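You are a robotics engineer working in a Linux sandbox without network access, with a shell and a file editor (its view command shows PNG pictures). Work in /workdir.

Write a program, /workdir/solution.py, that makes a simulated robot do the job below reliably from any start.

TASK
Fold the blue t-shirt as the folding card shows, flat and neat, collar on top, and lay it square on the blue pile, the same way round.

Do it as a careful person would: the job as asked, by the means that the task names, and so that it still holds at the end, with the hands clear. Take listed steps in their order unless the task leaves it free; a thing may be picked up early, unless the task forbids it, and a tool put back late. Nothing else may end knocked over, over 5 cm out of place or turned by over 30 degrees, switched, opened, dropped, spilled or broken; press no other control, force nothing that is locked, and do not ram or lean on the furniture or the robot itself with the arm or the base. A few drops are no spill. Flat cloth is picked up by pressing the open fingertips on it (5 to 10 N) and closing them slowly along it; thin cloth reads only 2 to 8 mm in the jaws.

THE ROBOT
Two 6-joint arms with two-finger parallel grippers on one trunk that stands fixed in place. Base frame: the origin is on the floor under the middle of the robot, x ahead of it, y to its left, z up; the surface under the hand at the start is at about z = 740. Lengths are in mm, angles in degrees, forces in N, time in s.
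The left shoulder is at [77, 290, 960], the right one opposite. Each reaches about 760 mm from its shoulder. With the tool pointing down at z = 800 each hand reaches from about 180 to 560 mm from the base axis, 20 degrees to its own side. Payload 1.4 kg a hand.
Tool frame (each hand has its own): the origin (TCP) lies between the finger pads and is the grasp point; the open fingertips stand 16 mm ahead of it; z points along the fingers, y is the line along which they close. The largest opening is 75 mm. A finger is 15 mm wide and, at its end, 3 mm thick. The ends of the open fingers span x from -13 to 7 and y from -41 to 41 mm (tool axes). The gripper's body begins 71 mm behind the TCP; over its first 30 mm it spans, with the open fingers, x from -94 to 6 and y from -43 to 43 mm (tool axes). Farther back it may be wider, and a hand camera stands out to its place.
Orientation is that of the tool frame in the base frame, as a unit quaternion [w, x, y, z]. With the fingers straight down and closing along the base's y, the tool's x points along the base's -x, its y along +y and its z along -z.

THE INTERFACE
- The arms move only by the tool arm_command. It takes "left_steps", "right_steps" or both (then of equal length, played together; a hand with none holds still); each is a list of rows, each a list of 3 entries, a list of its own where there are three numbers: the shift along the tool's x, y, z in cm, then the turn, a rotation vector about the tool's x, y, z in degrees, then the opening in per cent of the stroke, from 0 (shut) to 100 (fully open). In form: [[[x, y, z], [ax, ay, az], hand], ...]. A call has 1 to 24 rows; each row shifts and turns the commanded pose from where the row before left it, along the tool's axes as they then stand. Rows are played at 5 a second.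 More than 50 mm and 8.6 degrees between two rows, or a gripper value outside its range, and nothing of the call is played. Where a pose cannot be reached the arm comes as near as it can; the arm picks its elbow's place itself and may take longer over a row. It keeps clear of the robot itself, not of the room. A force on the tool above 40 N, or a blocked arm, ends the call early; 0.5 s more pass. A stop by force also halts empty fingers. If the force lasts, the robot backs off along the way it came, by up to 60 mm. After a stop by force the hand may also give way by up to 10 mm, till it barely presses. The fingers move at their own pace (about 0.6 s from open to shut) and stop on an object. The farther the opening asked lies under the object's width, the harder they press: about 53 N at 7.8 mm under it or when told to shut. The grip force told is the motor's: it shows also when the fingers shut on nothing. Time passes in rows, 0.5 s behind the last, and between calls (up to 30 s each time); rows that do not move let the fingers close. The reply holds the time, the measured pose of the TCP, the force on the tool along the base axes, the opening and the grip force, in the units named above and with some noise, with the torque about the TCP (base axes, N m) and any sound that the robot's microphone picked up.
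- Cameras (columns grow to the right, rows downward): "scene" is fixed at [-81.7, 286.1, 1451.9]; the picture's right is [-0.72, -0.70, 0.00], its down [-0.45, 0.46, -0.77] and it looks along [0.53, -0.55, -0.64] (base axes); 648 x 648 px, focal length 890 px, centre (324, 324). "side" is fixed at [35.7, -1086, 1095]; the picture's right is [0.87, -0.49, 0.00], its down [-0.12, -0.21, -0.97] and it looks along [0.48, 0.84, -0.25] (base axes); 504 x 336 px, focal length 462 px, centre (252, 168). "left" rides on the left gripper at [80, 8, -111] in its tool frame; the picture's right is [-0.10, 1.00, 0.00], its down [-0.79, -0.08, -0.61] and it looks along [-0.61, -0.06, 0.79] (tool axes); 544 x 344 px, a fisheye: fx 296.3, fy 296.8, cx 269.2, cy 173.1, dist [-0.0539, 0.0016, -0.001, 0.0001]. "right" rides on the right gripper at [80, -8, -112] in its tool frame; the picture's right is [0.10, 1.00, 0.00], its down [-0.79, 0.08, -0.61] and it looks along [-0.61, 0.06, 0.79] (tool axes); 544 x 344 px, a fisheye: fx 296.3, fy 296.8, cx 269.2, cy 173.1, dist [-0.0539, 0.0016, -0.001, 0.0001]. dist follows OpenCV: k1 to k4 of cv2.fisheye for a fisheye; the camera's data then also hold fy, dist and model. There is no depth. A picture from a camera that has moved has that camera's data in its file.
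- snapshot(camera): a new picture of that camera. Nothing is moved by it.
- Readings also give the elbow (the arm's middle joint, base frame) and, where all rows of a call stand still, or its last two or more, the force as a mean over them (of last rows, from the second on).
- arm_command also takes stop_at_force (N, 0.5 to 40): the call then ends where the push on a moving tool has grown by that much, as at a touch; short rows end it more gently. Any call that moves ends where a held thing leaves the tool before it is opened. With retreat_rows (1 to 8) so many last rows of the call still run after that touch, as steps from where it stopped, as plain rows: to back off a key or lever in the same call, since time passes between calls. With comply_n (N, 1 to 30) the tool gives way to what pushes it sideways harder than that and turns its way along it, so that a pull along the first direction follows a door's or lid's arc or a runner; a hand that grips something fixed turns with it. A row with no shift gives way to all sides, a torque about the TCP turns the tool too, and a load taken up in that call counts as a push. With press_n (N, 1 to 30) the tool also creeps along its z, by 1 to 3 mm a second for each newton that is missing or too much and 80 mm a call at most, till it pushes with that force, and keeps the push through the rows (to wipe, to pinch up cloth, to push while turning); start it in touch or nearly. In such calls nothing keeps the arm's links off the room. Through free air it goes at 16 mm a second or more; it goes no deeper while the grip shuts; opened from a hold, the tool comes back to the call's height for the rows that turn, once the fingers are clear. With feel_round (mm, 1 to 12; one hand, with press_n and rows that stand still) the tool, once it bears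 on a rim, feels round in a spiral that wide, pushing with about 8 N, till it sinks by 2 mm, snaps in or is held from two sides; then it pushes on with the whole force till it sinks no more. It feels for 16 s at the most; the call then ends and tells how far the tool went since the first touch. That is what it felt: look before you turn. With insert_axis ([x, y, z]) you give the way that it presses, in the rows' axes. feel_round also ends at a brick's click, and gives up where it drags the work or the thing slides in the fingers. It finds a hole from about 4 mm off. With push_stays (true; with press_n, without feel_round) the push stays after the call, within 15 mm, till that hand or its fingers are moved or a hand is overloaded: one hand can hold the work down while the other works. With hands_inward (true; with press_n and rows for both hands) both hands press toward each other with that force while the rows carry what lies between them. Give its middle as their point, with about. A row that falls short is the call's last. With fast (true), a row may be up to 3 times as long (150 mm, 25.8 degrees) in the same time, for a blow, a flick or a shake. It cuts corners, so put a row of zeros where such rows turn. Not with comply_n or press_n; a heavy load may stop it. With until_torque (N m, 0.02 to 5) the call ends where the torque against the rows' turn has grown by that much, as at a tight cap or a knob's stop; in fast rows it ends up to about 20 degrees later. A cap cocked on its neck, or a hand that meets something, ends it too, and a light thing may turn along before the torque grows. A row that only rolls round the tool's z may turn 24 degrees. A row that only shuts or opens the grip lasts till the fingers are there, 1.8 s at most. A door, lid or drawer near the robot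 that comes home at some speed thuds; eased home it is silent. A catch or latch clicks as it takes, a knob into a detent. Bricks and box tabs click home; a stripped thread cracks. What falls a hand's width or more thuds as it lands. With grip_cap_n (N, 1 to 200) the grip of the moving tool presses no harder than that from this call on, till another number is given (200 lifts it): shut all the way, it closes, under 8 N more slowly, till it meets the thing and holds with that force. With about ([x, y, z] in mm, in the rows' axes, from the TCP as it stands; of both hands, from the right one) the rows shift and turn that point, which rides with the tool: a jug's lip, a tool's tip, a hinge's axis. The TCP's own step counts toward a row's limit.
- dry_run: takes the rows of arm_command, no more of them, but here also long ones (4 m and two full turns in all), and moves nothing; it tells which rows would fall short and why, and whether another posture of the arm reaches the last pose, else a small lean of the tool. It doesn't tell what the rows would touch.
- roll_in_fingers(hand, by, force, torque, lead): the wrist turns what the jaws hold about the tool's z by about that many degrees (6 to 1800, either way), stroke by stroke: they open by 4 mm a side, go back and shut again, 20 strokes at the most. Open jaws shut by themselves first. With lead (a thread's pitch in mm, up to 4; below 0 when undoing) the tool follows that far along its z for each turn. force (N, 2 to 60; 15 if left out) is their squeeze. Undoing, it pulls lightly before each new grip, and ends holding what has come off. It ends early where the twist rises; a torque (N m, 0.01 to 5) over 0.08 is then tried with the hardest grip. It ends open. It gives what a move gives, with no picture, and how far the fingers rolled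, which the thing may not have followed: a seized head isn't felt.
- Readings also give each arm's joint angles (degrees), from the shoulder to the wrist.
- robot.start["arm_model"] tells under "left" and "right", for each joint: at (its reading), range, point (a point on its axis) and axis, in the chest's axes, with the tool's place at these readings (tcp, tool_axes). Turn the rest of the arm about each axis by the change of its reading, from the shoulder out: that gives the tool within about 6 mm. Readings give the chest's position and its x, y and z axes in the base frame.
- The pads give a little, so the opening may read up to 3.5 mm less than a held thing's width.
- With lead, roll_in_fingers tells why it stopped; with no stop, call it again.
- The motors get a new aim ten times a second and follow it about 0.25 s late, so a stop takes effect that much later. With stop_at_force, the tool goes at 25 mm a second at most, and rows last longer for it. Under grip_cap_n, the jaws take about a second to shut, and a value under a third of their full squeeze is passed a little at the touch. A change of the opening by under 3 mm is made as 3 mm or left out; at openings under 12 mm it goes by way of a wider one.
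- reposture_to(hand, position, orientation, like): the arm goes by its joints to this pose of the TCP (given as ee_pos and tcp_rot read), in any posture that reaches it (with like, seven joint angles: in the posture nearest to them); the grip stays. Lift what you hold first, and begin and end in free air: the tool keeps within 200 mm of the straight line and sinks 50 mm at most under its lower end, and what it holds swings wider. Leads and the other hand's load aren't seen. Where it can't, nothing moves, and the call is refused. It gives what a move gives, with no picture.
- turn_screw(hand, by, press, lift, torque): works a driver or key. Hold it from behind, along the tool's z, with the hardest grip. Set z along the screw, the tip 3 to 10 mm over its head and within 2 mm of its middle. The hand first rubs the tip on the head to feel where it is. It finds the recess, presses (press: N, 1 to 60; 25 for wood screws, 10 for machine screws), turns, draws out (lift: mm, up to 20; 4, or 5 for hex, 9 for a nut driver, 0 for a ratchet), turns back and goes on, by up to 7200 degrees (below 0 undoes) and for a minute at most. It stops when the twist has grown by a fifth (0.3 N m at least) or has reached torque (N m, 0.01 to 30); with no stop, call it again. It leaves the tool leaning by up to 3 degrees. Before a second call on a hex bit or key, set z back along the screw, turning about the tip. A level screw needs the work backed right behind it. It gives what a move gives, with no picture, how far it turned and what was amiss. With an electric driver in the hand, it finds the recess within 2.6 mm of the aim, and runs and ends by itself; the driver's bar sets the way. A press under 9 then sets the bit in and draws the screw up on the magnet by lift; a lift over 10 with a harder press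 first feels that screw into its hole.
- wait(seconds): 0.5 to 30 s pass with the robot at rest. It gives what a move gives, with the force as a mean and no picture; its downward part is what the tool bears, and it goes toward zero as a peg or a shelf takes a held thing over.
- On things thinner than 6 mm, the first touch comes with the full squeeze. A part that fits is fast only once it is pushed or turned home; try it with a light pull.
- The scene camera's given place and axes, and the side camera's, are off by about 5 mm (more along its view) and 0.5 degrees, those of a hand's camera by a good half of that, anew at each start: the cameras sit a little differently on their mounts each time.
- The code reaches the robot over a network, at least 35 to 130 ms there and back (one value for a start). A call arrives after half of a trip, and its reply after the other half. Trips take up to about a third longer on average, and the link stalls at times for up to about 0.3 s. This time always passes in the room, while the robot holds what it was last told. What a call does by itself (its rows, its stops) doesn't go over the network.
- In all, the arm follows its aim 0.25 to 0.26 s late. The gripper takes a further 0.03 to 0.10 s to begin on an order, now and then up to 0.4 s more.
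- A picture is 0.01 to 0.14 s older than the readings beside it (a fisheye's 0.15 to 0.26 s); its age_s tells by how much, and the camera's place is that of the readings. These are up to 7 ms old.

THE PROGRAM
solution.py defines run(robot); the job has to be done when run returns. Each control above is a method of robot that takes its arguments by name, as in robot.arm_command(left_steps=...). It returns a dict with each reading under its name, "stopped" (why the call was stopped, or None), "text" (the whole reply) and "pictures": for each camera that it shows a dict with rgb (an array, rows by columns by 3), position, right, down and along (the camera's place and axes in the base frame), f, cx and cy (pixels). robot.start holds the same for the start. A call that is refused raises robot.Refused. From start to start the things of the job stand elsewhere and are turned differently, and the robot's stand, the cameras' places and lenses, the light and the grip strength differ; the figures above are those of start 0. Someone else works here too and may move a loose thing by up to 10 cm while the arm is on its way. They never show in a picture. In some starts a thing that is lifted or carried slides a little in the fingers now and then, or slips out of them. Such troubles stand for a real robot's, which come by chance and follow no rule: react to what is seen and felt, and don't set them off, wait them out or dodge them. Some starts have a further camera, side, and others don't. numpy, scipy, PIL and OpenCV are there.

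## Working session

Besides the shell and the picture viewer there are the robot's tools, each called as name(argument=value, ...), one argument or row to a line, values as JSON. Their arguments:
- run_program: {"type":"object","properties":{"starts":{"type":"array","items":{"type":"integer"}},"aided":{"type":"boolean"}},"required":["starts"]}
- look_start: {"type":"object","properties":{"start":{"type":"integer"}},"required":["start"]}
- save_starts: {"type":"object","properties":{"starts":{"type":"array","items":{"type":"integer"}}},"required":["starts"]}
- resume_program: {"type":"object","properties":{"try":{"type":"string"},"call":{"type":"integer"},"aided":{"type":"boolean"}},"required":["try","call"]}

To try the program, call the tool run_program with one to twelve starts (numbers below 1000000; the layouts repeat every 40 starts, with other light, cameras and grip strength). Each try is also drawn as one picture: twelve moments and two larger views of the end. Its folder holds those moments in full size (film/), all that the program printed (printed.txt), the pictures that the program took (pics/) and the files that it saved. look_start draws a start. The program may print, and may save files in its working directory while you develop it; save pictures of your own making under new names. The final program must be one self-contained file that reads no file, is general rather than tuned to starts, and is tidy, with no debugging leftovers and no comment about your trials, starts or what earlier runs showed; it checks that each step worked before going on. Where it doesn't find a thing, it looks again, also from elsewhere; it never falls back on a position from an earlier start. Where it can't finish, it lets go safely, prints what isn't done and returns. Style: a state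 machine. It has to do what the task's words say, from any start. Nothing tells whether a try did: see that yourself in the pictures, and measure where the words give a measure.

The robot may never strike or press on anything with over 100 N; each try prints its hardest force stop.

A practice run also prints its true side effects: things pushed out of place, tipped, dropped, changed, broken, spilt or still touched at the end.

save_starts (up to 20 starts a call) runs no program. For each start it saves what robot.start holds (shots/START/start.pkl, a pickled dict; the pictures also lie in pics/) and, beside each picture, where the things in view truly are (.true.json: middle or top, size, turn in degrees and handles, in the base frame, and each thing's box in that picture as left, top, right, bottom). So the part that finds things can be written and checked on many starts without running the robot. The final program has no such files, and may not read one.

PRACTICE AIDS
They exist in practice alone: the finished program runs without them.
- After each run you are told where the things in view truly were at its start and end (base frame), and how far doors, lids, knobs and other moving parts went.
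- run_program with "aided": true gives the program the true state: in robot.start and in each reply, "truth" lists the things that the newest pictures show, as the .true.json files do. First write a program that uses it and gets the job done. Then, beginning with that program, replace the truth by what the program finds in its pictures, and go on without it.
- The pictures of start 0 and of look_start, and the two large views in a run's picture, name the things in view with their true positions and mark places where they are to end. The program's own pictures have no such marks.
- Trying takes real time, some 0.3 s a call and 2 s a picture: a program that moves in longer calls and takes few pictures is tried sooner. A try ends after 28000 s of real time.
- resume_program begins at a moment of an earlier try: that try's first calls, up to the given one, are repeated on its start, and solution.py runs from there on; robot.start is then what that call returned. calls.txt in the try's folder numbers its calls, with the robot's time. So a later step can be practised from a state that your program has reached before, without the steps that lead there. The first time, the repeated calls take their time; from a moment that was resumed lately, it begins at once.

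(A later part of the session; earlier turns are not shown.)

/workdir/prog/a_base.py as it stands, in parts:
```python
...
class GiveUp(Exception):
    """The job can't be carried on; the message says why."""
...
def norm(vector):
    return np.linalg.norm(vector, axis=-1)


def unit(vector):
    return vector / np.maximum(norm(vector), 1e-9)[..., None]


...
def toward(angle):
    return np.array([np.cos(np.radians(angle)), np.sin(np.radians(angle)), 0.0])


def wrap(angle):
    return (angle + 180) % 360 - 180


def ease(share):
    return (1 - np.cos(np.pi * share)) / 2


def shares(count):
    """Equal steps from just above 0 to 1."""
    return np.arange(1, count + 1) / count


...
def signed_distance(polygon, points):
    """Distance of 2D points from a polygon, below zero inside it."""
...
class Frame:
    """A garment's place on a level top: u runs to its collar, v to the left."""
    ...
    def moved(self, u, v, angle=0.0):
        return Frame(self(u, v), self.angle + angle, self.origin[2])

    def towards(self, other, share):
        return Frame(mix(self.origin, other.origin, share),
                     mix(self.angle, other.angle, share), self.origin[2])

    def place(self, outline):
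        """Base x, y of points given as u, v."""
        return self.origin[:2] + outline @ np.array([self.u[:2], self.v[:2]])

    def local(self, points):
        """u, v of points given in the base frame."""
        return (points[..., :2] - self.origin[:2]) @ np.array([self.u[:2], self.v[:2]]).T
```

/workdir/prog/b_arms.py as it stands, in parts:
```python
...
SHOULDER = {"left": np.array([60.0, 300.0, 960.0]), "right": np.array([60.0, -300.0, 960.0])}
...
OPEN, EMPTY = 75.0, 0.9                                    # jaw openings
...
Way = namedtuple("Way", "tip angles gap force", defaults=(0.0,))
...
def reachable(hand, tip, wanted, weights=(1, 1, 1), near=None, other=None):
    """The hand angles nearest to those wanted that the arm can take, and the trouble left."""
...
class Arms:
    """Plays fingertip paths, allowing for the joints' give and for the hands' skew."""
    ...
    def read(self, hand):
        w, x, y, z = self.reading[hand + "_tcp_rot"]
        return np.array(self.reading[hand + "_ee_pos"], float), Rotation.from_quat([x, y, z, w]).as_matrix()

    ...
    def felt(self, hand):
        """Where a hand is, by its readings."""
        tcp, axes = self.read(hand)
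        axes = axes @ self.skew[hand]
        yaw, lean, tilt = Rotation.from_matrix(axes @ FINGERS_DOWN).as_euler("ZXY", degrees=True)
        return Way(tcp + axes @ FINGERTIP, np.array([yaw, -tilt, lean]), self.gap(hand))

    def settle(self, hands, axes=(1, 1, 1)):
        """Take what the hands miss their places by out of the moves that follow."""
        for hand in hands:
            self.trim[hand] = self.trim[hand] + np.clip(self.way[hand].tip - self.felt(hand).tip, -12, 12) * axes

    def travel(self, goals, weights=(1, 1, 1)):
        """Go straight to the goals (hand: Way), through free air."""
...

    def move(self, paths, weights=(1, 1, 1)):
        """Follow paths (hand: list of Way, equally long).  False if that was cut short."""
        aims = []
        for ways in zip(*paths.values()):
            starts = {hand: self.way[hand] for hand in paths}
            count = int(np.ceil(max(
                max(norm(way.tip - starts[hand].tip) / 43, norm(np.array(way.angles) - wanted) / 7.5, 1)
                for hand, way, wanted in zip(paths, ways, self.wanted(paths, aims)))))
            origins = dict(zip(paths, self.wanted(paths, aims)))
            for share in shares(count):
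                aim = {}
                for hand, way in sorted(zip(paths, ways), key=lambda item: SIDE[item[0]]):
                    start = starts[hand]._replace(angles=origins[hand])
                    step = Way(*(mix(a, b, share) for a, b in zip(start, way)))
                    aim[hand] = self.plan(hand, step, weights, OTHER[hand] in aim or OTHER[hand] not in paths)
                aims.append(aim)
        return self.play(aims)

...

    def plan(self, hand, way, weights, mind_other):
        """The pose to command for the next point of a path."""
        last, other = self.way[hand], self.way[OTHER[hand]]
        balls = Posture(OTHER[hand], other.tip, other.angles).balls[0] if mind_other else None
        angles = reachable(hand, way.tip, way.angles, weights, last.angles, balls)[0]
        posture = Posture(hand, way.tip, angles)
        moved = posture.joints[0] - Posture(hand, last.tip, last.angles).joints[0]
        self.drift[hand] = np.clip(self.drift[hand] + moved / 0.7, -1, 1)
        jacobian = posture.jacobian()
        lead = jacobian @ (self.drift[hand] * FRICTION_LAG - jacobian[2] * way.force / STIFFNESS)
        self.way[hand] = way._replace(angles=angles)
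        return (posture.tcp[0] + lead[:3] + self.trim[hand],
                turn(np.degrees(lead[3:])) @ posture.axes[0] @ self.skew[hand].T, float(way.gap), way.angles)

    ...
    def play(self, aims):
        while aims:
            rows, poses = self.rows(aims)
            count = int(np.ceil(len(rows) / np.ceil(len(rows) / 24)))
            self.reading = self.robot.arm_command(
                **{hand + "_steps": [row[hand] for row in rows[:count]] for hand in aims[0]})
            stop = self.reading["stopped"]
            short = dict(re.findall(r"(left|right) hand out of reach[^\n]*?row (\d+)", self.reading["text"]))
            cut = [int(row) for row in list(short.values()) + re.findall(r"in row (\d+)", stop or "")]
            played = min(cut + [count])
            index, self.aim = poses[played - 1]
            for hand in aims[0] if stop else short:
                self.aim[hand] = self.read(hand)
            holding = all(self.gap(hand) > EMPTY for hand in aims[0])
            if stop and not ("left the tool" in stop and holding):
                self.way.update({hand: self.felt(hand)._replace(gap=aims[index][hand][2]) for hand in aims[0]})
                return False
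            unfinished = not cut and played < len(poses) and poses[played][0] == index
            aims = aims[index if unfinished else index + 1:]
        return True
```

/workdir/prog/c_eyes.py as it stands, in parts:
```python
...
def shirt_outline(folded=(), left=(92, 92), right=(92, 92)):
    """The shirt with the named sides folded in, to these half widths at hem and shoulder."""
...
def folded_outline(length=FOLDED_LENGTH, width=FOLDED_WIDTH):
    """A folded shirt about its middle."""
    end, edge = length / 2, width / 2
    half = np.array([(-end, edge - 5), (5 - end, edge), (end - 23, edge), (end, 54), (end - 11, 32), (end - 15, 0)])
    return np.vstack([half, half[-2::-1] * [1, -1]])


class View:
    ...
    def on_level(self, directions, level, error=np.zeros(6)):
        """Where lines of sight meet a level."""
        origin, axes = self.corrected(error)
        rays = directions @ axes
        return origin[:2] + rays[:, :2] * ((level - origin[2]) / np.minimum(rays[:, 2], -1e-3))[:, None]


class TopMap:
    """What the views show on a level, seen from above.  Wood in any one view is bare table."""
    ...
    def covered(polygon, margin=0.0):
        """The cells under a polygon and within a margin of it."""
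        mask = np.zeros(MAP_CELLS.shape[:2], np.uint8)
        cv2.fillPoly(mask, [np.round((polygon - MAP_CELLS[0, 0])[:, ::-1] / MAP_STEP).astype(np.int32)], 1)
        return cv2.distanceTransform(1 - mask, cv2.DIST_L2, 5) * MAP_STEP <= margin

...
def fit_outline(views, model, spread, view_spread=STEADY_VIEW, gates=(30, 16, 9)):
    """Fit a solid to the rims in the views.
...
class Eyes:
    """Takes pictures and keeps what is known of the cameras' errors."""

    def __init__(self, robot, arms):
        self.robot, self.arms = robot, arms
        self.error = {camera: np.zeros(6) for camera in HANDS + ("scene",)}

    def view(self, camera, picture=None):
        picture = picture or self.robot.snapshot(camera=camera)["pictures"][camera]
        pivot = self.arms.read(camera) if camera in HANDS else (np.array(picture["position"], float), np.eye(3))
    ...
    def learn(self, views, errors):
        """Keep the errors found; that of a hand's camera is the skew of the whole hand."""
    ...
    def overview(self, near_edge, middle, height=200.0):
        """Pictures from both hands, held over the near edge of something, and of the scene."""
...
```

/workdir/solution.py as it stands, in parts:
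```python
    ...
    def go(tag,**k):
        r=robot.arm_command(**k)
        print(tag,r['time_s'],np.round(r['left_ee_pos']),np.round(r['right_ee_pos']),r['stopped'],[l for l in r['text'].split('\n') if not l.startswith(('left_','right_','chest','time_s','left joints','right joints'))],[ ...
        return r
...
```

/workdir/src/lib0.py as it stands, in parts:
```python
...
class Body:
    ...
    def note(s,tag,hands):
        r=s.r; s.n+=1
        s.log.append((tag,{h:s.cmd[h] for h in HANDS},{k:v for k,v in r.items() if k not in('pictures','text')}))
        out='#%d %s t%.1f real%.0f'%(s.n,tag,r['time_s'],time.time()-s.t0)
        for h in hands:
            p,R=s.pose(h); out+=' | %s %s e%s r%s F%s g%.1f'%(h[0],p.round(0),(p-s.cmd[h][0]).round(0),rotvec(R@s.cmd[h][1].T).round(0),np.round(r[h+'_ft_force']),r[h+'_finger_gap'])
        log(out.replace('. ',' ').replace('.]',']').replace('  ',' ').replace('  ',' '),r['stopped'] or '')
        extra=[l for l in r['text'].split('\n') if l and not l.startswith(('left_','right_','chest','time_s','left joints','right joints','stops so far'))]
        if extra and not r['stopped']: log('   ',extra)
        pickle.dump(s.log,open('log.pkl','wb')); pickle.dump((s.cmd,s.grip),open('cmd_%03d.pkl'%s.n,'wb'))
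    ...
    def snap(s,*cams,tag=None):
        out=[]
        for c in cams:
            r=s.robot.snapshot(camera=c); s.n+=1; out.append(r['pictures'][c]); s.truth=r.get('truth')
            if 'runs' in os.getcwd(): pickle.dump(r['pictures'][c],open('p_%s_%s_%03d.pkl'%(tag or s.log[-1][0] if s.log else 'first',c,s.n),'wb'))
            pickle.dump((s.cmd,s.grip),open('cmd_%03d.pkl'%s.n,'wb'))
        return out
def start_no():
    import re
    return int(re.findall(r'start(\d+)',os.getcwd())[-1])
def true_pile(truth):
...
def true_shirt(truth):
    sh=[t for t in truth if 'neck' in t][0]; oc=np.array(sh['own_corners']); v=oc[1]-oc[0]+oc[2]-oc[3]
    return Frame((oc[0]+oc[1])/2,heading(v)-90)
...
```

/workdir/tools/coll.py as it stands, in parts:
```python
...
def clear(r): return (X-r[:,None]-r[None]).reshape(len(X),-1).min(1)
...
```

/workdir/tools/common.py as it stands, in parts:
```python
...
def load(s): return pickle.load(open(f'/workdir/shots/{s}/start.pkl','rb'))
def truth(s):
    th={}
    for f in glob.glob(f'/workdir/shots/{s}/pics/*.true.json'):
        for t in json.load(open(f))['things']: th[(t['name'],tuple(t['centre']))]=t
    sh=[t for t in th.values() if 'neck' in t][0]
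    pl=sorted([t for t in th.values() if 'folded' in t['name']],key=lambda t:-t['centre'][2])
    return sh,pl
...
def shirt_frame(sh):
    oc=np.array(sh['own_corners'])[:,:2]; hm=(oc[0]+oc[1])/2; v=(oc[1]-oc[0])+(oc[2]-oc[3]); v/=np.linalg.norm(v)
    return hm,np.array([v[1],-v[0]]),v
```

```bash
cd /workdir/prog && python3 - <<'E'
s=open('b_arms.py').read()
a=s.index('    def move(self'); b=s.index('    def plan(self')
s=s[:a]+'''    def move(self, paths, weights=(1, 1, 1)):
        """Follow paths (hand: list of Way, equally long).  False if that was cut short."""
        hands = sorted(paths, key=SIDE.get)
        aims, starts = [], [self.way[hand] for hand in hands]
        for ends in zip(*(paths[hand] for hand in hands)):
            length = max(max(norm(end.tip - start.tip) / 43, norm(np.subtract(end.angles, start.angles)) / 7.5)
                         for start, end in zip(starts, ends))
            for share in shares(int(length) + 1):
                aim = {}
                for hand, start, end in zip(hands, starts, ends):
                    way = Way(*(mix(a, b, share) for a, b in zip(start, end)))
                    aim[hand] = self.plan(hand, way, weights, mind_other=hand == hands[-1])
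                aims.append(aim)
            starts = ends
        return self.play(aims)

'''+s[b:]
s=s.replace("float(way.gap), way.angles)","float(way.gap))")
open('b_arms.py','w').write(s)
E
cat > d_job.py <<'E'
# --------------------------------------------------------------------------
# Handling cloth
# --------------------------------------------------------------------------

# A pinch near an edge of the cloth: the inner finger lands depth inside the edge.
Grip = namedtuple("Grip", "edge inward depth opening angles")
# How a cloth is pinched: its height loose and pressed, the push, how far the hand
# follows the outer finger (1 leaves the inner one still), and the least good opening.
Stuff = namedtuple("Stuff", "loose pressed force follow thinnest")
ONE_LAYER = Stuff(3, 2, 6.5, 1.0, EMPTY)
TWO_LAYERS = Stuff(10, 3, 7.0, 0.5, 2.6)
ALL_LAYERS = Stuff(25, 8, 9.0, 0.5, 4.0)


class Hands:
    """Pinching, laying over and pushing cloth on the table."""

    def __init__(self, arms, eyes):
        self.arms, self.eyes = arms, eyes

    def approach(self, goals, weights=(1, 1, 1)):
        """Bring hands to their goals and a hand without one out of the way."""
        parked = {hand: self.arms.parked(hand) for hand in HANDS}
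        if not self.arms.travel({**parked, **goals}, weights):
            raise GiveUp("a hand was stopped on its way")

    def let_go(self, hands=HANDS, gap=36.0):
        """Open where the hands are and rise clear."""
        ways = {hand: self.arms.way[hand]._replace(force=0, gap=max(gap, self.arms.way[hand].gap)) for hand in hands}
        self.arms.move({hand: [way, way, way._replace(tip=way.tip + 70 * UP)] for hand, way in ways.items()})

    def edge_shift(self, hand, grip, outline, level):
        """How far inward of its expected place the hand sees the edge; None if it isn't there."""
        view = self.eyes.view(hand)
        points = view.on_level(view.rim, level)
        points = points[norm(points - grip.edge[:2]) < 65]
        if len(points) < 20:
            return None
        points = points[::len(points) // 120 + 1]
        shifts = np.arange(-25.0, 26.0)
        misses = np.array([abs(signed_distance(outline, points - shift * grip.inward[:2])) for shift in shifts])
        best = (np.minimum(misses, 10).mean(1) + abs(shifts) / 50).argmin()
        return shifts[best] if np.mean(misses[best] < 9) > 0.45 else None

    def pinch(self, grips, stuff, outline=None, harder=0.0, weights=(4, 3, 8)):
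        """Press the open fingertips on the cloth and close them along it.

        Gives the place of each inner finger, or None (with the hands clear) if one has no good hold.
        """
        arms, angles, closing, anchor = self.arms, {}, {}, {}
        for hand, grip in grips.items():
            angles[hand] = reachable(hand, grip.edge + grip.inward * grip.depth / 2 - 8 * UP, grip.angles, weights)[0]
            closing[hand] = toward(angles[hand][0] + 90) * np.sign(toward(angles[hand][0] + 90) @ grip.inward)
            anchor[hand] = grip.edge + closing[hand] * grip.depth

        def way(hand, height, shut=0.0, force=0.0):
            opening = grips[hand].opening
            back = opening / 2 * (1 - shut * stuff.follow) + 1
            return Way(anchor[hand] - closing[hand] * back + height * UP, angles[hand], opening * (1 - shut), force)

        self.approach({hand: way(hand, 80) for hand in grips}, weights)
        arms.move({hand: [way(hand, stuff.loose + 20)] * 2 for hand in grips}, weights)
        arms.settle(grips, (1, 1, 0))
        for hand, grip in grips.items() if outline is not None else ():
            shift = self.edge_shift(hand, grip, outline, grip.edge[2] + stuff.loose / 2 + 1)
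            if shift is None:
                self.let_go(grips)
                return None
            anchor[hand] = anchor[hand] + shift * grip.inward
        force = stuff.force + harder
        landed = arms.move({hand: [way(hand, stuff.loose + 8), way(hand, stuff.pressed + 1)]
                            + [way(hand, stuff.pressed, 0, force)] * 2 for hand in grips}, weights)
        if landed and arms.move({hand: [way(hand, stuff.pressed, shut, force) for shut in np.r_[shares(6), 1]]
                                 for hand in grips}, weights):
            if all(arms.gap(hand) > max(EMPTY, stuff.thinnest - harder) for hand in grips):
                return anchor
        self.let_go(grips)
        return None

    def lay_over(self, goals, rise, flatten, count, release, weights=(1, 1, 1)):
        """Carry what is pinched in an arch to the goals and let it slide off the fingers there."""
        arms, paths, leaving = self.arms, {}, {}
        for hand, goal in goals.items():
            start = arms.way[hand]
            arms.trim[hand] = np.zeros(3)
            span = (goal.tip - start.tip) * [1, 1, 0]
            paths[hand] = []
            for share in shares(count):
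                height = rise * norm(span) / 2 * np.sin(np.pi * share)
                height *= 1 - flatten * max(0, 2 * ease(share) - 1) ** 0.7
                paths[hand].append(Way(mix(start.tip, goal.tip, ease(share)) + height * UP,
                                       mix(start.angles, goal.angles, share), 0))
            leaving[hand] = [(goal.tip + onward * unit(span) + up * UP, gap) for onward, up, gap in release]
        starts = {hand: arms.way[hand]._replace(force=0) for hand in goals}
        if not (arms.move(paths, weights) and all(arms.gap(hand) > EMPTY for hand in goals)):
            self.put_back(starts)
            return False
        arms.move({hand: [Way(tip, arms.way[hand].angles, gap) for tip, gap in leaving[hand]] for hand in goals},
                  weights)
        return True

    def put_back(self, starts):
        """After a slip: lay what is still held back where it was taken, and let go."""
        if any(self.arms.gap(hand) > EMPTY for hand in starts):
            paths = {}
            for hand, start in starts.items():
                here = self.arms.way[hand]
                paths[hand] = [Way(mix(here.tip, start.tip + 8 * UP, share) + 40 * np.sin(np.pi * share) * UP,
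                                   mix(here.angles, start.angles, share), 0) for share in shares(12)]
            self.arms.move(paths)
        self.let_go(starts)

    def push(self, start, goal, spots, stuff, force, gap, count):
        """Press open hands on the cloth and slide it from one frame to another.

        spots holds each hand's u, v and yaw in the moving frame.
        """
        weights = (3, 2, 4)

        def way(hand, frame, height, push=0.0):
            u, v, yaw = spots[hand]
            return Way(frame(u, v, height), (frame.angle + yaw, 0, 0), gap, push)

        self.approach({hand: way(hand, start, stuff.loose + 70) for hand in spots}, weights)
        frames = [start.towards(goal, (share + ease(share)) / 2) for share in shares(count)]
        self.arms.move({hand: [way(hand, start, stuff.loose + 18), way(hand, start, stuff.pressed + 4)]
                        + [way(hand, frame, stuff.pressed, force) for frame in [start] * 2 + frames + [goal]]
                        for hand in spots}, weights)
        self.let_go(spots)


# --------------------------------------------------------------------------
# The job
# --------------------------------------------------------------------------

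CUFF = (335.0, 252.5)                # where a sleeve is taken, as u, v
CREASE = ((0.0, 85.0), (400.0, 98.0))  # the line over which it is laid
HEM_DEPTH, HEM_END = 41.0, 414.0     # the hem is taken so far in, and laid at this u
FLAP_RELEASE = ((4, 0, 10), (10, 0, 22), (16, 0, 32), (24, 6, 32), (30, 25, 32), (30, 70, 32))
HEM_RELEASE = ((3, 0, 10), (9, 2, 20), (16, 5, 28), (24, 12, 28), (22, 35, 28), (0, 70, 28))
TURN_FORCE = 7.0
LAY = dict(inset=22, opening=44, depth=32, tilt=(34, 28), taut=2, far=122, near=-96, arc=0.5, dip=10, low=20,
           end_tilt=(40, 28), top_tilt=(50, 28), count=12)


class Job:
    """The states of the job.  Each is a method that returns the next one, or None at the end."""

    def __init__(self, robot):
        self.arms = Arms(robot)
        self.eyes = Eyes(robot, self.arms)
        self.hands = Hands(self.arms, self.eyes)
        self.tries = Counter()
        self.left_to_do = ["fold the sides in", "fold the hem up", "lay the shirt on the pile"]
        self.shirt = self.bundle = self.pile = None
        self.folded, self.widths = (), {}
        self.size = FOLDED_LENGTH, FOLDED_WIDTH
        self.free = self.table_edge = None

    def attempt(self, what, limit):
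        """Count an attempt; gives the number of earlier ones."""
        self.tries[what] += 1
        if self.tries[what] > limit:
            raise GiveUp("could not " + what)
        return self.tries[what] - 1

    def done(self, step):
        if step in self.left_to_do:
            self.left_to_do.remove(step)

    # ---- Finding things

    def survey(self):
        """Find the spread shirt, the pile and the free table, and learn the cameras' errors."""
        attempt = self.attempt("find the shirt and the pile", 5)
        near_edge, middle = ((240, 0), (330, 0), (240, -120), (240, 120), (420, 0))[attempt]
        views = self.eyes.overview(near_edge, middle, 230)
        everywhere = np.ones(MAP_CELLS.shape[:2], bool)
        shirt, score = TopMap(views).search(shirt_outline(), range(-44, 45, 4), everywhere)
        if score < 0.55:
            return self.survey
        for spread, gates in (((30, 30, 5), (45, 28, 14, 8)), ((4, 4, 1), (6,))):
            x, errors, _ = fit_outline(views, lambda x: self.sections(shirt.moved(*x), shirt_outline(), 1, 5),
                                       spread, UNKNOWN_VIEW, gates)
            shirt = shirt.moved(*x)
            if spread[0] > 10:
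                self.eyes.learn(views, errors)
        self.shirt = shirt
        under_shirt = TopMap.covered(shirt.place(shirt_outline()), 12)
        aside = ~TopMap.covered(shirt.place(shirt_outline()), 90)
        raised = TopMap(views, TABLE + PILE_HEIGHT / 2)
        raised.cloth &= ~under_shirt
        pile, score = raised.search(folded_outline(), range(-40, 41, 5), aside & (MAP_CELLS[..., 0] < 620))
        if score < 0.45:
            return self.survey
        self.pile = self.fit_pile(views, pile)
        top = TopMap(views)
        self.table_edge = self.front_edge(top.wood)
        in_front = shirt.local(MAP_CELLS)[..., 0] < 60
        self.free = (top.wood | under_shirt | in_front) & ~TopMap.covered(self.pile.place(folded_outline()), 10)
        return self.draw_near

    @staticmethod
    def sections(frame, outline, *heights):
        return [(frame.place(outline), TABLE + height) for height in heights]

    def fit_pile(self, views, guess):
        x = fit_outline(views, lambda x: self.sections(guess.moved(*x), folded_outline(), 6, PILE_HEIGHT - 7),
                        (20, 20, 8))[0]
        return Frame(guess(x[0], x[1]), guess.angle + x[2], TABLE + PILE_HEIGHT)

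    @staticmethod
    def front_edge(wood):
        """A frame on the table's front edge, with u pointing onto the table."""
        wood = cv2.morphologyEx(wood.astype(np.uint8), cv2.MORPH_OPEN, np.ones((3, 3))) > 0
        columns = np.nonzero(wood.any(0))[0]
        fronts = MAP_CELLS[wood.argmax(0)[columns], columns]
        best = None, -1
        for angle in np.arange(-25, 25.1, 0.5):
            depth = fronts @ toward(angle)[:2]
            support = np.sum(depth < depth.min() + 7)
            if support > best[1]:
                best = Frame(toward(angle) * (depth.min() + 3), angle), support
        return best[0]

    def inspect_shirt(self):
        """See where the shirt lies and which of its sides are in."""
        attempt = self.attempt("fold the sides in", 14)
        views = self.eyes.overview(self.shirt.origin[0], self.shirt(200, 0)[1] + 40 * (attempt % 3 - 1) * (attempt > 4))
        top = TopMap(views)
        top.cloth &= ~TopMap.covered(self.pile.place(folded_outline()), 40)
        nearby = norm(MAP_CELLS - self.shirt.origin[:2]) < 140
        angles = self.shirt.angle + np.arange(-18, 19, 3)
        matches = {sides: top.search(shirt_outline(sides), angles, nearby) for sides in ((), (1,), (-1,), (1, -1))}
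        self.folded = max(matches, key=lambda sides: matches[sides][1])
        guess, score = matches[self.folded]
        if score < 0.45:
            return self.inspect_shirt

        def outline(x):
            return shirt_outline(self.folded, 92 + x[3:5], 92 + x[5:7])

        x = fit_outline(views, lambda x: self.sections(guess.moved(*x[:3]), outline(x), 3, 10 if self.folded else 4),
                        (15, 12, 3, 8, 8, 8, 8))[0]
        self.shirt, self.widths = guess.moved(*x[:3]), {1: 92 + x[3:5], -1: 92 + x[5:7]}
        self.stray = self.stray_point(top)
        if self.stray is not None:
            return self.tuck_in
        if len(self.folded) < 2:
            return self.fold_side
        self.done("fold the sides in")
        return self.fold_hem

    def stray_point(self, top):
        """u, v of the cloth that sticks out farthest from a folded side, if any does."""
        cloth = cv2.morphologyEx(top.cloth.astype(np.uint8), cv2.MORPH_OPEN, np.ones((3, 3)))
        patch = cv2.connectedComponents(cloth)[1]
        under_strip = TopMap.covered(self.shirt.place(shirt_outline((1, -1))))
        points = self.shirt.local(MAP_CELLS[patch == np.bincount(patch[under_strip & (cloth > 0)]).argmax()])
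        points = points[np.isin(np.sign(points[:, 1]), self.folded) & (abs(points[:, 1]) < 280)
                        & (abs(points[:, 0] - SHIRT_LENGTH / 2) < SHIRT_LENGTH / 2 + 40)]
        out = points[abs(points[:, 1]) > 122]
        if len(out) < 6:
            return None
        tips = out[abs(out[:, 1]) > abs(out[:, 1]).max() - 8]
        return tips[norm(tips - np.median(tips, 0)).argmin()]

    # ---- Folding

    @staticmethod
    def strain(shirt):
        """By how much the folds would overstretch an arm, with the shirt in this place."""
        return max(norm((shirt(u, side * v) - SHOULDER[HAND_ON[side]])[:2]) - reach for side in (1, -1)
                   for u, v, reach in ((CUFF[0], 235, 555), (CUFF[0], -60, 650), (HEM_END - HEM_DEPTH, 70, 590)))

    def draw_near(self):
        """Slide the spread shirt over the free table, if it lies too far off to be folded well."""
        shirt, outline = self.shirt, shirt_outline()
        if self.strain(shirt) < 10:
            return self.fold_side
        best, least = shirt, self.strain(shirt) - 10
        blocked = ~(self.free | TopMap.covered(shirt.place(outline), 40))
        for dx in range(-100, 1, 10):
            for dy in range(-100, 101, 10):
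                goal = Frame(shirt.origin + (dx, dy, 0), shirt.angle)
                cost = max(self.strain(goal), -10) + np.hypot(dx, dy) / 8
                hem = goal.place(outline)
                if cost < least and self.table_edge.local(hem)[:, 0].min() > 8 and hem[:, 0].min() > 170 \
                        and np.sum(TopMap.covered(hem, 40) & blocked) < 12:
                    best, least = goal, cost
        if best is shirt:
            return self.fold_side
        self.hands.push(shirt, best, {hand: (30, 130 * SIDE[hand], -60 * SIDE[hand]) for hand in HANDS},
                        ONE_LAYER, 3.5, 60, 10)
        self.shirt = best
        return self.inspect_shirt

    def fold_side(self):
        """Take a sleeve by its cuff and lay it over; the side of the shirt follows it."""
        side = 1 if -1 in self.folded else -1
        hand, shirt = HAND_ON[side], self.shirt
        retries = self.attempt("fold the %s sleeve in" % hand, 4)
        grip = Grip(shirt(CUFF[0], side * CUFF[1]), -side * shirt.v, 22 + 3 * retries, 34,
                    (shirt.angle + 15 * side, 0, 0))
        held = self.hands.pinch({hand: grip}, ONE_LAYER, shirt.place(shirt_outline(self.folded)), retries, (2, 1, 8))
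        if held:
            goal = Way(self.across_crease(held[hand], side) + 10 * UP, (shirt.angle - 15 * side, 0, 0), 0)
            self.hands.lay_over({hand: goal}, 0.75, 0.4, 12, FLAP_RELEASE)
        return self.inspect_shirt

    def across_crease(self, point, side):
        start, end = (self.shirt(u, side * v) for u, v in CREASE)
        along = unit(end - start)
        return 2 * (start + along * dot(point - start, along)) - point

    def tuck_in(self):
        """Lay a corner that stayed out over onto the strip."""
        retries = self.attempt("tuck in what sticks out", 4)
        (u, v), shirt = self.stray, self.shirt
        side = int(np.sign(v))
        hand = HAND_ON[side]
        grip = Grip(shirt(np.clip(u, 14, 400), v), -side * shirt.v, 30, 36, (shirt.angle, 0, 0))
        held = self.hands.pinch({hand: grip}, ONE_LAYER._replace(loose=8, follow=0.5), None, retries / 2, (2, 1, 8))
        if held:
            goal = Way(self.across_crease(self.arms.way[hand].tip, side) + 10 * UP, grip.angles, 0)
            self.hands.lay_over({hand: goal}, 0.8, 0.0, 9, FLAP_RELEASE)
        return self.inspect_shirt

    def fold_hem(self):
        """Take the hem's corners with both hands and lay them at the collar."""
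        retries = self.attempt("fold the hem up", 5)
        shirt, left, right = self.shirt, self.widths[1], self.widths[-1]
        middle, apart = (left - right) / 2, np.clip((left[0] + right[0]) / 2 - 24, 64, 80)
        grips = {HAND_ON[side]: Grip(shirt(0, middle[0] + side * apart), shirt.u, HEM_DEPTH, 36,
                                     (shirt.angle - 90 * side, 30, 0)) for side in (1, -1)}
        if not self.hands.pinch(grips, TWO_LAYERS, shirt.place(shirt_outline((1, -1), left, right)), retries * 0.8):
            return self.inspect_shirt
        goals = {HAND_ON[side]: Way(shirt(HEM_END - HEM_DEPTH, middle[1] + side * apart, 33),
                                    (shirt.angle - 90 * side, 30, 15 * side), 0) for side in (1, -1)}
        if not self.hands.lay_over(goals, 0.75, 0.0, 16, HEM_RELEASE, (2, 3, 1)):
            return self.inspect_shirt
        self.bundle = shirt.moved(SHIRT_LENGTH - FOLDED_LENGTH / 2, middle.mean())
        return self.inspect_bundle

    # ---- Turning the bundle round and laying it on the pile

    def inspect_bundle(self):
        """Measure the folded shirt, and see whether it lies ready to be taken by its fold."""
        attempt = self.attempt("turn the folded shirt round", 12)
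        views = self.eyes.overview(self.bundle.origin[0] - 150, self.bundle.origin[1] + 30 * (attempt > 5), 190)
        top = TopMap(views, TABLE + 12)
        top.cloth &= ~TopMap.covered(self.pile.place(folded_outline()), 20)
        guess, score = top.search(folded_outline(*self.size), self.bundle.angle + np.arange(-40, 41, 4),
                                  norm(MAP_CELLS - self.bundle.origin[:2]) < 140)
        if score < 0.45:
            return self.inspect_bundle
        x = fit_outline(views, lambda x: self.sections(guess.moved(*x[:3]), folded_outline(*(self.size + x[3:])), 7, 20),
                        (15, 15, 8, 20, 20))[0]
        self.bundle, self.size = guess.moved(*x[:3]), self.size + x[3:]
        self.done("fold the hem up")
        self.stage = self.turning_place()
        if abs(wrap(self.bundle.angle - 180)) < 14 and norm(self.bundle.origin - self.stage) < 45:
            return self.find_pile
        return self.turn_bundle

    def turning_place(self):
        """A place between the arms with room to turn the folded shirt."""
        radius = norm(self.size) / 2
        places = MAP_CELLS[::2, ::2].reshape(-1, 2)
        places = places[norm(places - (400, -20)) < 200]
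        room = np.minimum(signed_distance(self.pile.place(folded_outline()), places) - 30,
                          self.table_edge.local(places)[:, 0] - 10)
        cost = norm(places - (400, -20)) + 5 * np.maximum(radius - room, 0)
        return np.r_[places[cost.argmin()], TABLE]

    def turn_bundle(self):
        """Slide the folded shirt to that place, or turn it there, under a flat-pressed open hand."""
        bundle = self.bundle
        hand = min(HANDS, key=lambda hand: norm(bundle.origin - SHOULDER[hand]))
        far = norm(bundle.origin - self.stage) > 60
        angle = 0 if far else np.clip(wrap(180 - bundle.angle) * 1.05, -100, 100)
        outward = np.degrees(np.arctan2(*(self.stage - SHOULDER[hand])[1::-1]))
        self.bundle = Frame(self.stage, bundle.angle + angle)
        self.hands.push(bundle, self.bundle, {hand: (0, 0, outward - angle / 2 - bundle.angle)},
                        ALL_LAYERS._replace(loose=35, pressed=12), 4 if far else TURN_FORCE, OPEN,
                        max(10, int(abs(angle) / 6)))
        self.bundle = Frame(self.stage, bundle.angle + 0.85 * angle)
        return self.inspect_bundle

    def pile_views(self):
        """The pile as the fixed camera sees it, and from two places above it."""
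        hand = HAND_ON[int(np.sign(self.pile.origin[1]))]
        views = [self.eyes.view("scene")]
        for v in (-55 * SIDE[hand], 55 * SIDE[hand]):
            tip = self.pile(-90, v, 185)
            tip[0] = max(tip[0], 240)
            self.hands.approach({hand: Way(tip, (self.pile.angle / 2, 0, 0), OPEN)})
            views.append(self.eyes.view(hand))
        return views

    def find_pile(self):
        """Measure the pile from near by."""
        self.attempt("find the pile", 6)
        views = self.pile_views()
        top = TopMap(views, TABLE + PILE_HEIGHT / 2)
        top.cloth &= ~TopMap.covered(self.bundle.place(folded_outline(*self.size)), 20)
        guess, score = top.search(folded_outline(), self.pile.angle + np.arange(-24, 25, 4),
                                  norm(MAP_CELLS - self.pile.origin[:2]) < 160)
        if score < 0.45:
            return self.find_pile
        expected, self.pile = self.pile, self.fit_pile(views, guess)
        return self.find_pile if norm(self.pile.origin - expected.origin) > 45 else self.lay_on_pile

    def lay_on_pile(self):
        """Lift the folded shirt by the corners of its fold, so that it hangs, and lay it down print up."""
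        retries = self.attempt("pick up the folded shirt", 5)
        arms, bundle, pile, (length, width), P = self.arms, self.bundle, self.pile, self.size, LAY
        angle = wrap(bundle.angle + 180)
        grips = {HAND_ON[side]: Grip(bundle(-length / 2, -side * (width / 2 - P["inset"])), bundle.u, P["depth"],
                                     P["opening"], (angle - 90 * side, tilt, 0)) for side, tilt in zip((1, -1), P["tilt"])}
        if not self.hands.pinch(grips, ALL_LAYERS, bundle.place(folded_outline(length, width)), retries * 0.8):
            return self.inspect_bundle
        starts = {hand: arms.way[hand]._replace(force=0) for hand in HANDS}
        middle = (starts["left"].tip + starts["right"].tip) / 2
        apart = norm(starts["left"].tip - starts["right"].tip) / 2 + P["taut"]
        arms.trim = {hand: np.zeros(3) for hand in HANDS}

        def carry(points, gap=0.0):
            """points: middle between the hands, heading of the fold, the hands' tilts."""
            paths = {HAND_ON[side]: [Way(place + side * apart * toward(heading + 90),
                                         (heading - 90 * side, tilts[k], 0), gap) for place, heading, tilts in points]
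                     for k, side in enumerate((1, -1))}
            return arms.move(paths, (1.5, 1, 1)) and all(arms.gap(hand) > EMPTY for hand in HANDS)

        lifted = middle + 90 * bundle.u + 310 * UP
        above = pile(P["far"], 0, length + 22)
        if not (carry([(middle + 90 * (1 - np.cos(s * np.pi / 2)) * bundle.u + 310 * s * UP, angle, P["tilt"])
                       for s in shares(9)])
                and carry([(mix(lifted, above, ease(s)), mix(angle, pile.angle, ease(s)), mix(P["tilt"], P["top_tilt"], s))
                           for s in shares(16)])):
            self.hands.put_back(starts)
            return self.inspect_bundle
        self.hanging()
        path = []
        for s in np.r_[0, shares(P["count"])]:
            back = mix(s, np.sin(s * np.pi / 2), P["arc"])
            up = mix(1 - s, np.cos(s * np.pi / 2), P["arc"])
            path.append((pile(mix(P["far"], P["near"], back), 0, mix(P["low"], length - 8 - P["dip"], up)),
                         pile.angle, mix(P["top_tilt"], P["end_tilt"], s)))
        carry([(pile(P["far"], 0, length), pile.angle, P["top_tilt"])] + path)
        self.hanging()
        arms.move({hand: [arms.way[hand]._replace(
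            tip=arms.way[hand].tip - back * pile.u + out * SIDE[hand] * pile.v + up * UP, gap=gap)
            for back, out, up, gap in ((0, 0, 0, 12), (0, 0, 0, 24), (2, 6, 3, 36), (4, 24, 20, 36), (4, 40, 80, 36))]
            for hand in HANDS}, (1.5, 1, 1))
        return self.inspect_pile

    def hanging(self):
        pass

    def inspect_pile(self):
        self.hands.approach({})
        self.pile_views()
        self.done("lay the shirt on the pile")
        return None


def run(robot):
    job = Job(robot)
    state = job.survey
    try:
        while state:
            state = state()
    except (GiveUp, robot.Refused) as reason:
        print("Stopping:", reason)
        job.hands.let_go()
    job.arms.travel({hand: job.arms.parked(hand) for hand in HANDS})
    print("Not done: " + "; ".join(job.left_to_do) if job.left_to_do else "The shirt is folded and on the pile.")
E
cat > z_dev.py <<'E'


# ======================= development wrapper =======================
import os, sys, pickle, time, traceback
np.set_printoptions(precision=1, suppress=True, linewidth=220)
LOG=open('log.txt','a') if 'runs' in os.getcwd() else sys.stdout
def log(*a): print(re.sub(r' +',' ',' '.join(str(x) for x in a).replace('. ',' ').replace('.]',']')).replace('[ ','['),file=LOG,flush=True)
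START=int(re.findall(r'start(\d+)',os.getcwd())[-1]); SAVE='runs' in os.getcwd()
class Spy:
    def __init__(s,robot): s.robot=robot; s.start=robot.start; s.Refused=robot.Refused; s.n=0; s.tag='first'; s.truth={}; s.see(robot.start); s.t0=time.time(); s.time=0
    def see(s,r):
        for t in r.get('truth') or []:
            if 'neck' in t: s.truth['shirt']=t
            elif 'folded' in t['name']: s.truth[int(round((t['centre'][2]-750)/21))]=t
    def arm_command(s,**k):
        r=s.robot.arm_command(**k); s.n+=1; s.time=r['time_s']; return r
    def snapshot(s,camera,tag=None):
        r=s.robot.snapshot(camera=camera); s.n+=1; s.see(r)
        if SAVE: pickle.dump(dict(r['pictures'][camera],truth=dict(s.truth),reading={k:v for k,v in r.items() if k.endswith(('ee_pos','tcp_rot'))}),open('p_%s_%s_%03d.pkl'%(tag or s.tag,camera,s.n),'wb'))
        return r
def cloth_in(F,tag):
    t=SPY.truth.get('shirt')
    if not t: return
    f=lambda p:np.r_[F.local(np.array(p,float)),p[2]-F.origin[2]].round().astype(int).tolist()
    log('  T',tag,'own',[f(p) for p in t['own_corners']],'neck',f(t['neck']),'corners',[f(p)[:2] for p in t['corners']],'top',round(t['top_z']-F.origin[2]))
def true_pile():
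    t=SPY.truth.get(2); return t and Frame(t['centre'],t['yaw']+90,802)
_play=Arms.play
def play(s,aims):
    who=[f.name for f in traceback.extract_stack()[:-1] if f.name not in('move','<lambda>','play')][-1]; hands=list(aims[0]); ok=_play(s,aims); r=s.reading
    o=' #%d %s t%.0f'%(SPY.n,who,r['time_s'])
    for h in hands:
        w=s.way[h]; f=s.felt(h); o+=' | %s %s A%s e%s r%s F%s g%.1f'%(h[0],w.tip.round(),np.round(w.angles),(f.tip-w.tip).round(),(f.angles-w.angles).round(),np.round(r[h+'_ft_force']),s.gap(h))
    log(o,'' if ok else 'CUT'); return ok
Arms.play=play
_cmd=Spy.arm_command
def cmd(s,**k):
    r=_cmd(s,**k)
    for l in r['text'].split('\n'):
        if 'out of reach' in l or l.startswith('stopped'): log('  !',l[:200])
    return r
Spy.arm_command=cmd
_shift=Hands.edge_shift
def shift(s,hand,*a):
    tag=SPY.tag; SPY.tag='hover'; v=_shift(s,hand,*a); SPY.tag=tag; log('  shift',hand,v); return v
Hands.edge_shift=shift
_search=TopMap.search
def search(s,*a):
    f,sc=_search(s,*a); log('  search',f.origin[:2],round(f.angle),'%.2f'%sc); return f,sc
TopMap.search=search
def hanging(s):
    s.hang=getattr(s,'hang',0)+1; tag='hang' if s.hang%2 else 'lay'; SPY.snapshot('scene',tag); P=true_pile()
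    if P: cloth_in(P,tag); log('  tips',[np.r_[P.local(s.arms.felt(h).tip),s.arms.felt(h).tip[2]-802].round() for h in HANDS])
Job.hanging=hanging
def report(job,name):
    if name=='survey': log('  errors',job.eyes.error,'edge',job.table_edge and (job.table_edge.origin[:2],job.table_edge.angle),'strain',job.shirt and round(job.strain(job.shirt)))
    if name in('survey','inspect_shirt') and job.shirt: log('  shirt',job.shirt.origin[:2],round(job.shirt.angle,1),job.folded,job.widths,getattr(job,'stray',None)); cloth_in(job.shirt,name)
    if name=='inspect_bundle': log('  bundle',job.bundle.origin[:2],round(job.bundle.angle,1),job.size); cloth_in(job.bundle,name)
    P=true_pile()
    if name in('survey','find_pile') and job.pile: log('  pile',job.pile.origin[:2],round(job.pile.angle,1),'ERR',P and (P.local(job.pile.origin),round(job.pile.angle-P.angle,1)))
    if name=='inspect_pile' and P: cloth_in(P,'FINAL'); log('  piles',[(SPY.truth[k]['centre'],SPY.truth[k]['yaw']) for k in(2,1,0) if k in SPY.truth])
RESUME=None; STOP=None
def variant(): pass
def run(robot):
    global SPY
    SPY=Spy(robot); job=Job(SPY); name='survey'; variant()
    if RESUME:
        run_,call=RESUME[START]; d=pickle.load(open('/workdir/runs/%s_start%d/s_%03d.pkl'%(run_,START,call),'rb')); SPY.n=call; SPY.truth=d['truth']; name=d['name']
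        for o,k in((job,'job'),(job.arms,'arms'),(job.eyes,'eyes')): o.__dict__.update(restore(d[k]))
    try:
        while name:
            if SAVE: pickle.dump(dict(name=name,truth=SPY.truth,job=store(job,'arms','eyes','hands'),arms=store(job.arms,'robot'),eyes=store(job.eyes,'robot','arms')),open('s_%03d.pkl'%SPY.n,'wb'))
            SPY.tag=name; log('==',name,'call',SPY.n,'t%.0f real%.0f'%(SPY.time,time.time()-SPY.t0)); nxt=getattr(job,name)(); report(job,name)
            name=nxt and nxt.__name__
            if name==STOP: break
    except (GiveUp,robot.Refused) as reason: log('GIVEUP',reason); job.hands.let_go()
    except Exception: log('CRASH',traceback.format_exc())
    job.arms.travel({hand:job.arms.parked(hand) for hand in HANDS}); log('END t%.0f real%.0f'%(SPY.time,time.time()-SPY.t0),job.left_to_do)
    for c in('scene','side'):
        if c in robot.start['pictures']: SPY.snapshot(c,'end')
def store(o,*skip):
    f=lambda v:('Frame',v.origin,v.angle) if isinstance(v,Frame) else ('Way',tuple(v)) if isinstance(v,Way) else {k:f(x) for k,x in v.items()} if type(v) is dict else v
    return {k:f(v) for k,v in o.__dict__.items() if k not in skip}
def restore(v):
    if type(v) is dict: return {k:restore(x) for k,x in v.items()}
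    if type(v) is tuple and len(v) and isinstance(v[0],str): return Frame(v[1],v[2],v[1][2]) if v[0]=='Frame' else Way(*v[1]) if v[0]=='Way' else v
    return v
E
cat > ../tools/t11.py <<'E'
import sys,time; sys.path.insert(0,'/workdir/tools'); from common import *
exec(''.join(open(f'/workdir/prog/{n}.py').read() for n in('a_base','b_arms','c_eyes','d_job')))
class R:
    def __init__(s,n): s.start=load(n)
for n in map(int,sys.argv[1:]) if sys.argv[1:] else range(40):
    r=R(n); job=Job(r); t=time.time()
    job.eyes.overview=lambda *a:[job.eyes.view(c,r.start['pictures'][c]) for c in job.eyes.error]
    sc=[]; _s=TopMap.search
    def search(s,*a):
        f,v=_s(s,*a); sc.append(round(float(v),2)); return f,v
    TopMap.search=search
    nx=job.survey().__name__; TopMap.search=_s; sh,pl=truth(n); hm,u,v=shirt_frame(sh); T=Frame(hm,np.degrees(np.arctan2(u[1],u[0]))); P=Frame(pl[0]['centre'],pl[0]['yaw']+90)
    if nx=='survey': print(n,'FAIL',sc); continue
    goal=[]; job.hands.push=lambda a,b,*c:goal.append(((b.origin-a.origin)[:2].round(),round(job.strain(b)))); job.draw_near()
    print(n,sc,'shirt',T.local(job.shirt(200,0))-[200,0],'%.1f'%(job.shirt.angle-T.angle),'pile',P.local(job.pile.origin).round(),'%.0f'%(job.pile.angle-P.angle),'edge',job.table_edge.local(hm)[0].round(),job.table_edge.angle,'strain',round(job.strain(job.shirt)),*(goal[0] if goal else()),'%.0fs'%(time.time()-t))
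E
cd /workdir; python3 tools/t11.py 2>&1 | sed 's/  */ /g'
```

```text
0 [0.77, 0.61] shirt [-28.3 -23.7] -1.0 pile [ 4. -16.] 0 edge 73.0 -1.5 strain -13 [-30. -30.] -13 2s
1 [0.8, 0.87] shirt [ -74.6 -104.1] 0.2 pile [ 19. -16.] 0 edge 86.0 0.0 strain 47 [ -80. -100.] 47 3s
2 [0.77, 0.89] shirt [-53.3 -9. ] 0.5 pile [ 14. -18.] -2 edge 77.0 1.0 strain 61 [-60. 0.] 61 4s
3 [0.91, 0.89] shirt [1.8 1.4] 0.4 pile [14. 3.] -1 edge 43.0 0.5 strain -11 3s
4 [0.74, 0.86] shirt [-24.6 -88.6] -0.3 pile [ 12. -16.] 1 edge 68.0 -0.5 strain 2 [-10. -90.] 2 3s
5 [0.69, 0.88] shirt [-52.5 -0.3] -0.1 pile [ 14. -13.] 1 edge 80.0 0.0 strain 52 [-60. 0.] 52 3s
6 [0.78, 0.86] shirt [-12.1 -27.3] 0.1 pile [ 8. -3.] 2 edge 55.0 0.0 strain 47 [-10. -30.] 47 3s
7 [0.79, 0.81] shirt [7.6 6.7] -0.1 pile [4. 6.] -4 edge 65.0 0.0 strain 9 3s
8 [0.86, 0.6] shirt [-45.5 -24.9] -0.1 pile [ -5. -16.] 1 edge 75.0 -0.5 strain 41 [-40. -30.] 41 2s
9 [0.82, 0.9] shirt [-30. 50.] -0.4 pile [-2. -5.] -3 edge 80.0 -1.5 strain -11 [-20. 50.] -11 3s
10 [0.78, 0.83] shirt [-0. 1.] -0.4 pile [ 3. -7.] 0 edge 60.0 -1.0 strain -17 3s
11 [0.78, 0.8] shirt [2.1 7.4] -0.2 pile [ 8. -5.] 3 edge 54.0 -1.5 strain 5 2s
12 [0.86, 0.87] shirt [-57.3 -23.9] -0.6 pile [ 6. -13.] -2 edge 70.0 -1.0 strain -13 [-60. -20.] -13 3s
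13 [0.79, 0.75] shirt [ -7.4 -19.1] -0.2 pile [ 9. -16.] -1 edge 42.0 0.5 strain 3 [-10. -20.] 3 3s
14 [0.9, 0.58] shirt [-27.2 5.3] -0.2 pile [ -1. -19.] 0 edge 86.0 0.0 strain 69 [-30. 0.] 69 2s
15 [0.84, 0.86] shirt [-35.3 -63.6] 0.3 pile [11. -9.] 2 edge 105.0 2.0 strain -14 [-40. -60.] -14 3s
16 [0.92, 0.91] shirt [4.3 4. ] 0.1 pile [12. -8.] 0 edge 28.0 0.5 strain 46 3s
17 [0.93, 0.91] shirt [1.5 0.3] -0.3 pile [ 2. -11.] 0 edge 54.0 -1.0 strain -6 3s
18 [0.86, 0.82] shirt [-55. 8.3] 0.1 pile [ 13. -18.] 0 edge 109.0 3.0 strain -11 [-60. 10.] -11 3s
19 [0.93, 0.87] shirt [-49.3 -13.2] 0.3 pile [ 8. -8.] 1 edge 88.0 0.5 strain -10 [-50. -20.] -10 3s
20 [0.77, 0.87] shirt [2.7 4.9] 0.1 pile [10. -7.] 0 edge 44.0 0.0 strain -13 2s
21 [0.83, 0.75] shirt [-72.6 -31.4] -0.4 pile [ -1. -17.] -1 edge 124.0 -7.0 strain -13 [-70. -40.] -13 3s
22 [0.91, 0.9] shirt [-28.7 6.2] -0.0 pile [ 9. -6.] 0 edge 96.0 -0.5 strain 9 [-30. 0.] 9 3s
23 [0.88, 0.78] shirt [-2. 1.2] 0.2 pile [ 2. -10.] 1 edge 58.0 0.0 strain -19 2s
24 [0.77, 0.83] shirt [ 2. -1.3] 0.6 pile [ 9. -14.] 2 edge 56.0 -0.5 strain -7 4s
25 [0.83, 0.86] shirt [-16.7 -6.2] -0.2 pile [ 8. -10.] 1 edge 59.0 -1.0 strain -11 [-20. -10.] -11 3s
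26 [0.83, 0.72] shirt [-26. -89.6] 0.1 pile [ 1. -19.] 0 edge 72.0 2.0 strain -10 [-20. -90.] -10 4s
27 [0.87, 0.89] shirt [-39.7 12.4] 0.2 pile [ 2. -8.] -2 edge 50.0 -0.5 strain -11 [-40. 10.] -11 4s
28 [0.82, 0.8] shirt [ 0.9 -0.5] -0.1 pile [ 3. -11.] 3 edge 49.0 -1.0 strain -20 3s
29 [0.86, 0.64] shirt [-38. -23.5] -0.9 pile [ 3. -24.] -1 edge 79.0 1.0 strain -13 [-40. -20.] -13 3s
30 [0.8, 0.9] shirt [-0.9 2.7] -0.6 pile [ 1. -11.] 1 edge 35.0 -1.5 strain 15 4s
31 [0.89, 0.88] shirt [-49.8 -54.8] -0.1 pile [ 7. -2.] -4 edge 66.0 -0.5 strain 54 [-50. -60.] 54 4s
32 [0.76, 0.89] shirt [-29.5 0.2] 0.1 pile [ 8. -5.] 0 edge 61.0 0.5 strain 87 [-30. -10.] 87 4s
33 [0.89, 0.76] shirt [-17.6 -96.4] 0.1 pile [7. 1.] -3 edge 49.0 -1.0 strain 29 [ 0. -100.] 29 3s
34 [0.89, 0.87] shirt [2.3 4. ] -0.4 pile [ 3. -7.] 2 edge 51.0 -0.5 strain 8 4s
35 [0.91, 0.91] shirt [-56.8 -27.6] 0.2 pile [ 8. -3.] -1 edge 77.0 0.5 strain 58 [-60. -30.] 58 3s
36 [0.83, 0.89] shirt [-43.5 -31.9] -0.5 pile [ 9. -2.] -1 edge 92.0 -0.5 strain -13 [-40. -40.] -13 4s
37 [0.86, 0.71] shirt [-48.6 -51.6] -0.3 pile [ 12. -23.] -1 edge 65.0 0.0 strain 7 [-50. -50.] 7 3s
38 [0.83, 0.82] shirt [ -0.5 -49.2] 0.1 pile [ 1. -4.] -3 edge 30.0 -1.5 strain -12 [ 0. -50.] -12 3s
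39 [0.82, 0.69] shirt [-2. 0.3] -0.9 pile [ -9. -21.] -2 edge 50.0 0.5 strain 0 2s
```

```bash
cd /workdir; cat > tools/t12.py <<'E'
import sys,time; sys.path.insert(0,'/workdir/tools'); from common import *
exec(''.join(open(f'/workdir/prog/{n}.py').read() for n in('a_base','b_arms','c_eyes','d_job')))
class R:
    def __init__(s,n): s.start=load(n)
ims=[]
for n in map(int,sys.argv[1:]):
    r=R(n); job=Job(r); job.eyes.overview=lambda *a:[job.eyes.view(c,r.start['pictures'][c]) for c in job.eyes.error]; job.survey(); s=job.shirt
    print(n,s.origin[:2].round(),round(s.angle),[round(norm((s(u,side*v)-SHOULDER[HAND_ON[side]])[:2])) for side in(1,-1) for u,v in((335,235),(335,-60),(373,70))],'pile',job.pile.origin[:2].round())
    top=TopMap(job.eyes.overview()); im=np.zeros(top.wood.shape+(3,),np.uint8); im[top.wood]=(60,150,220); im[top.cloth]=(200,100,40)
    for poly in(s.place(shirt_outline()),job.pile.place(folded_outline())): cv2.polylines(im,[((poly-MAP_CELLS[0,0])[:,::-1]/MAP_STEP).astype(np.int32)],1,(255,255,255))
    im=im[::-1,::-1].copy(); cv2.putText(im,str(n),(3,13),0,.45,(0,255,255),1); ims.append(im)
cv2.imwrite('v/a2.png',np.vstack([np.hstack(ims[i:i+3]) for i in range(0,len(ims),3)]))
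E
python3 tools/t12.py 32 14 2 35 31 5 1 6 16
```

```text
32 [308.  43.] 9 [544, 645, 620, 635, 728, 709] pile [ 426. -303.]
14 [292. -16.] 15 [494, 639, 594, 633, 689, 686] pile [ 346. -393.]
2 [329.  86.] -2 [614, 667, 664, 609, 744, 705] pile [ 476. -312.]
35 [326. 104.] -1 [607, 655, 655, 617, 755, 715] pile [ 398. -276.]
31 [306. 123.] 1 [580, 626, 626, 617, 759, 717] pile [ 445. -312.]
5 [291.  60.] 6 [538, 628, 608, 612, 720, 694] pile [ 403. -355.]
1 [336. 150.] 1 [615, 645, 652, 651, 798, 755] pile [ 446. -359.]
6 [254.  23.] 12 [475, 598, 561, 591, 679, 661] pile [ 359. -442.]
16 [278. -38.] 3 [545, 672, 636, 568, 646, 631] pile [ 412. -430.]
```

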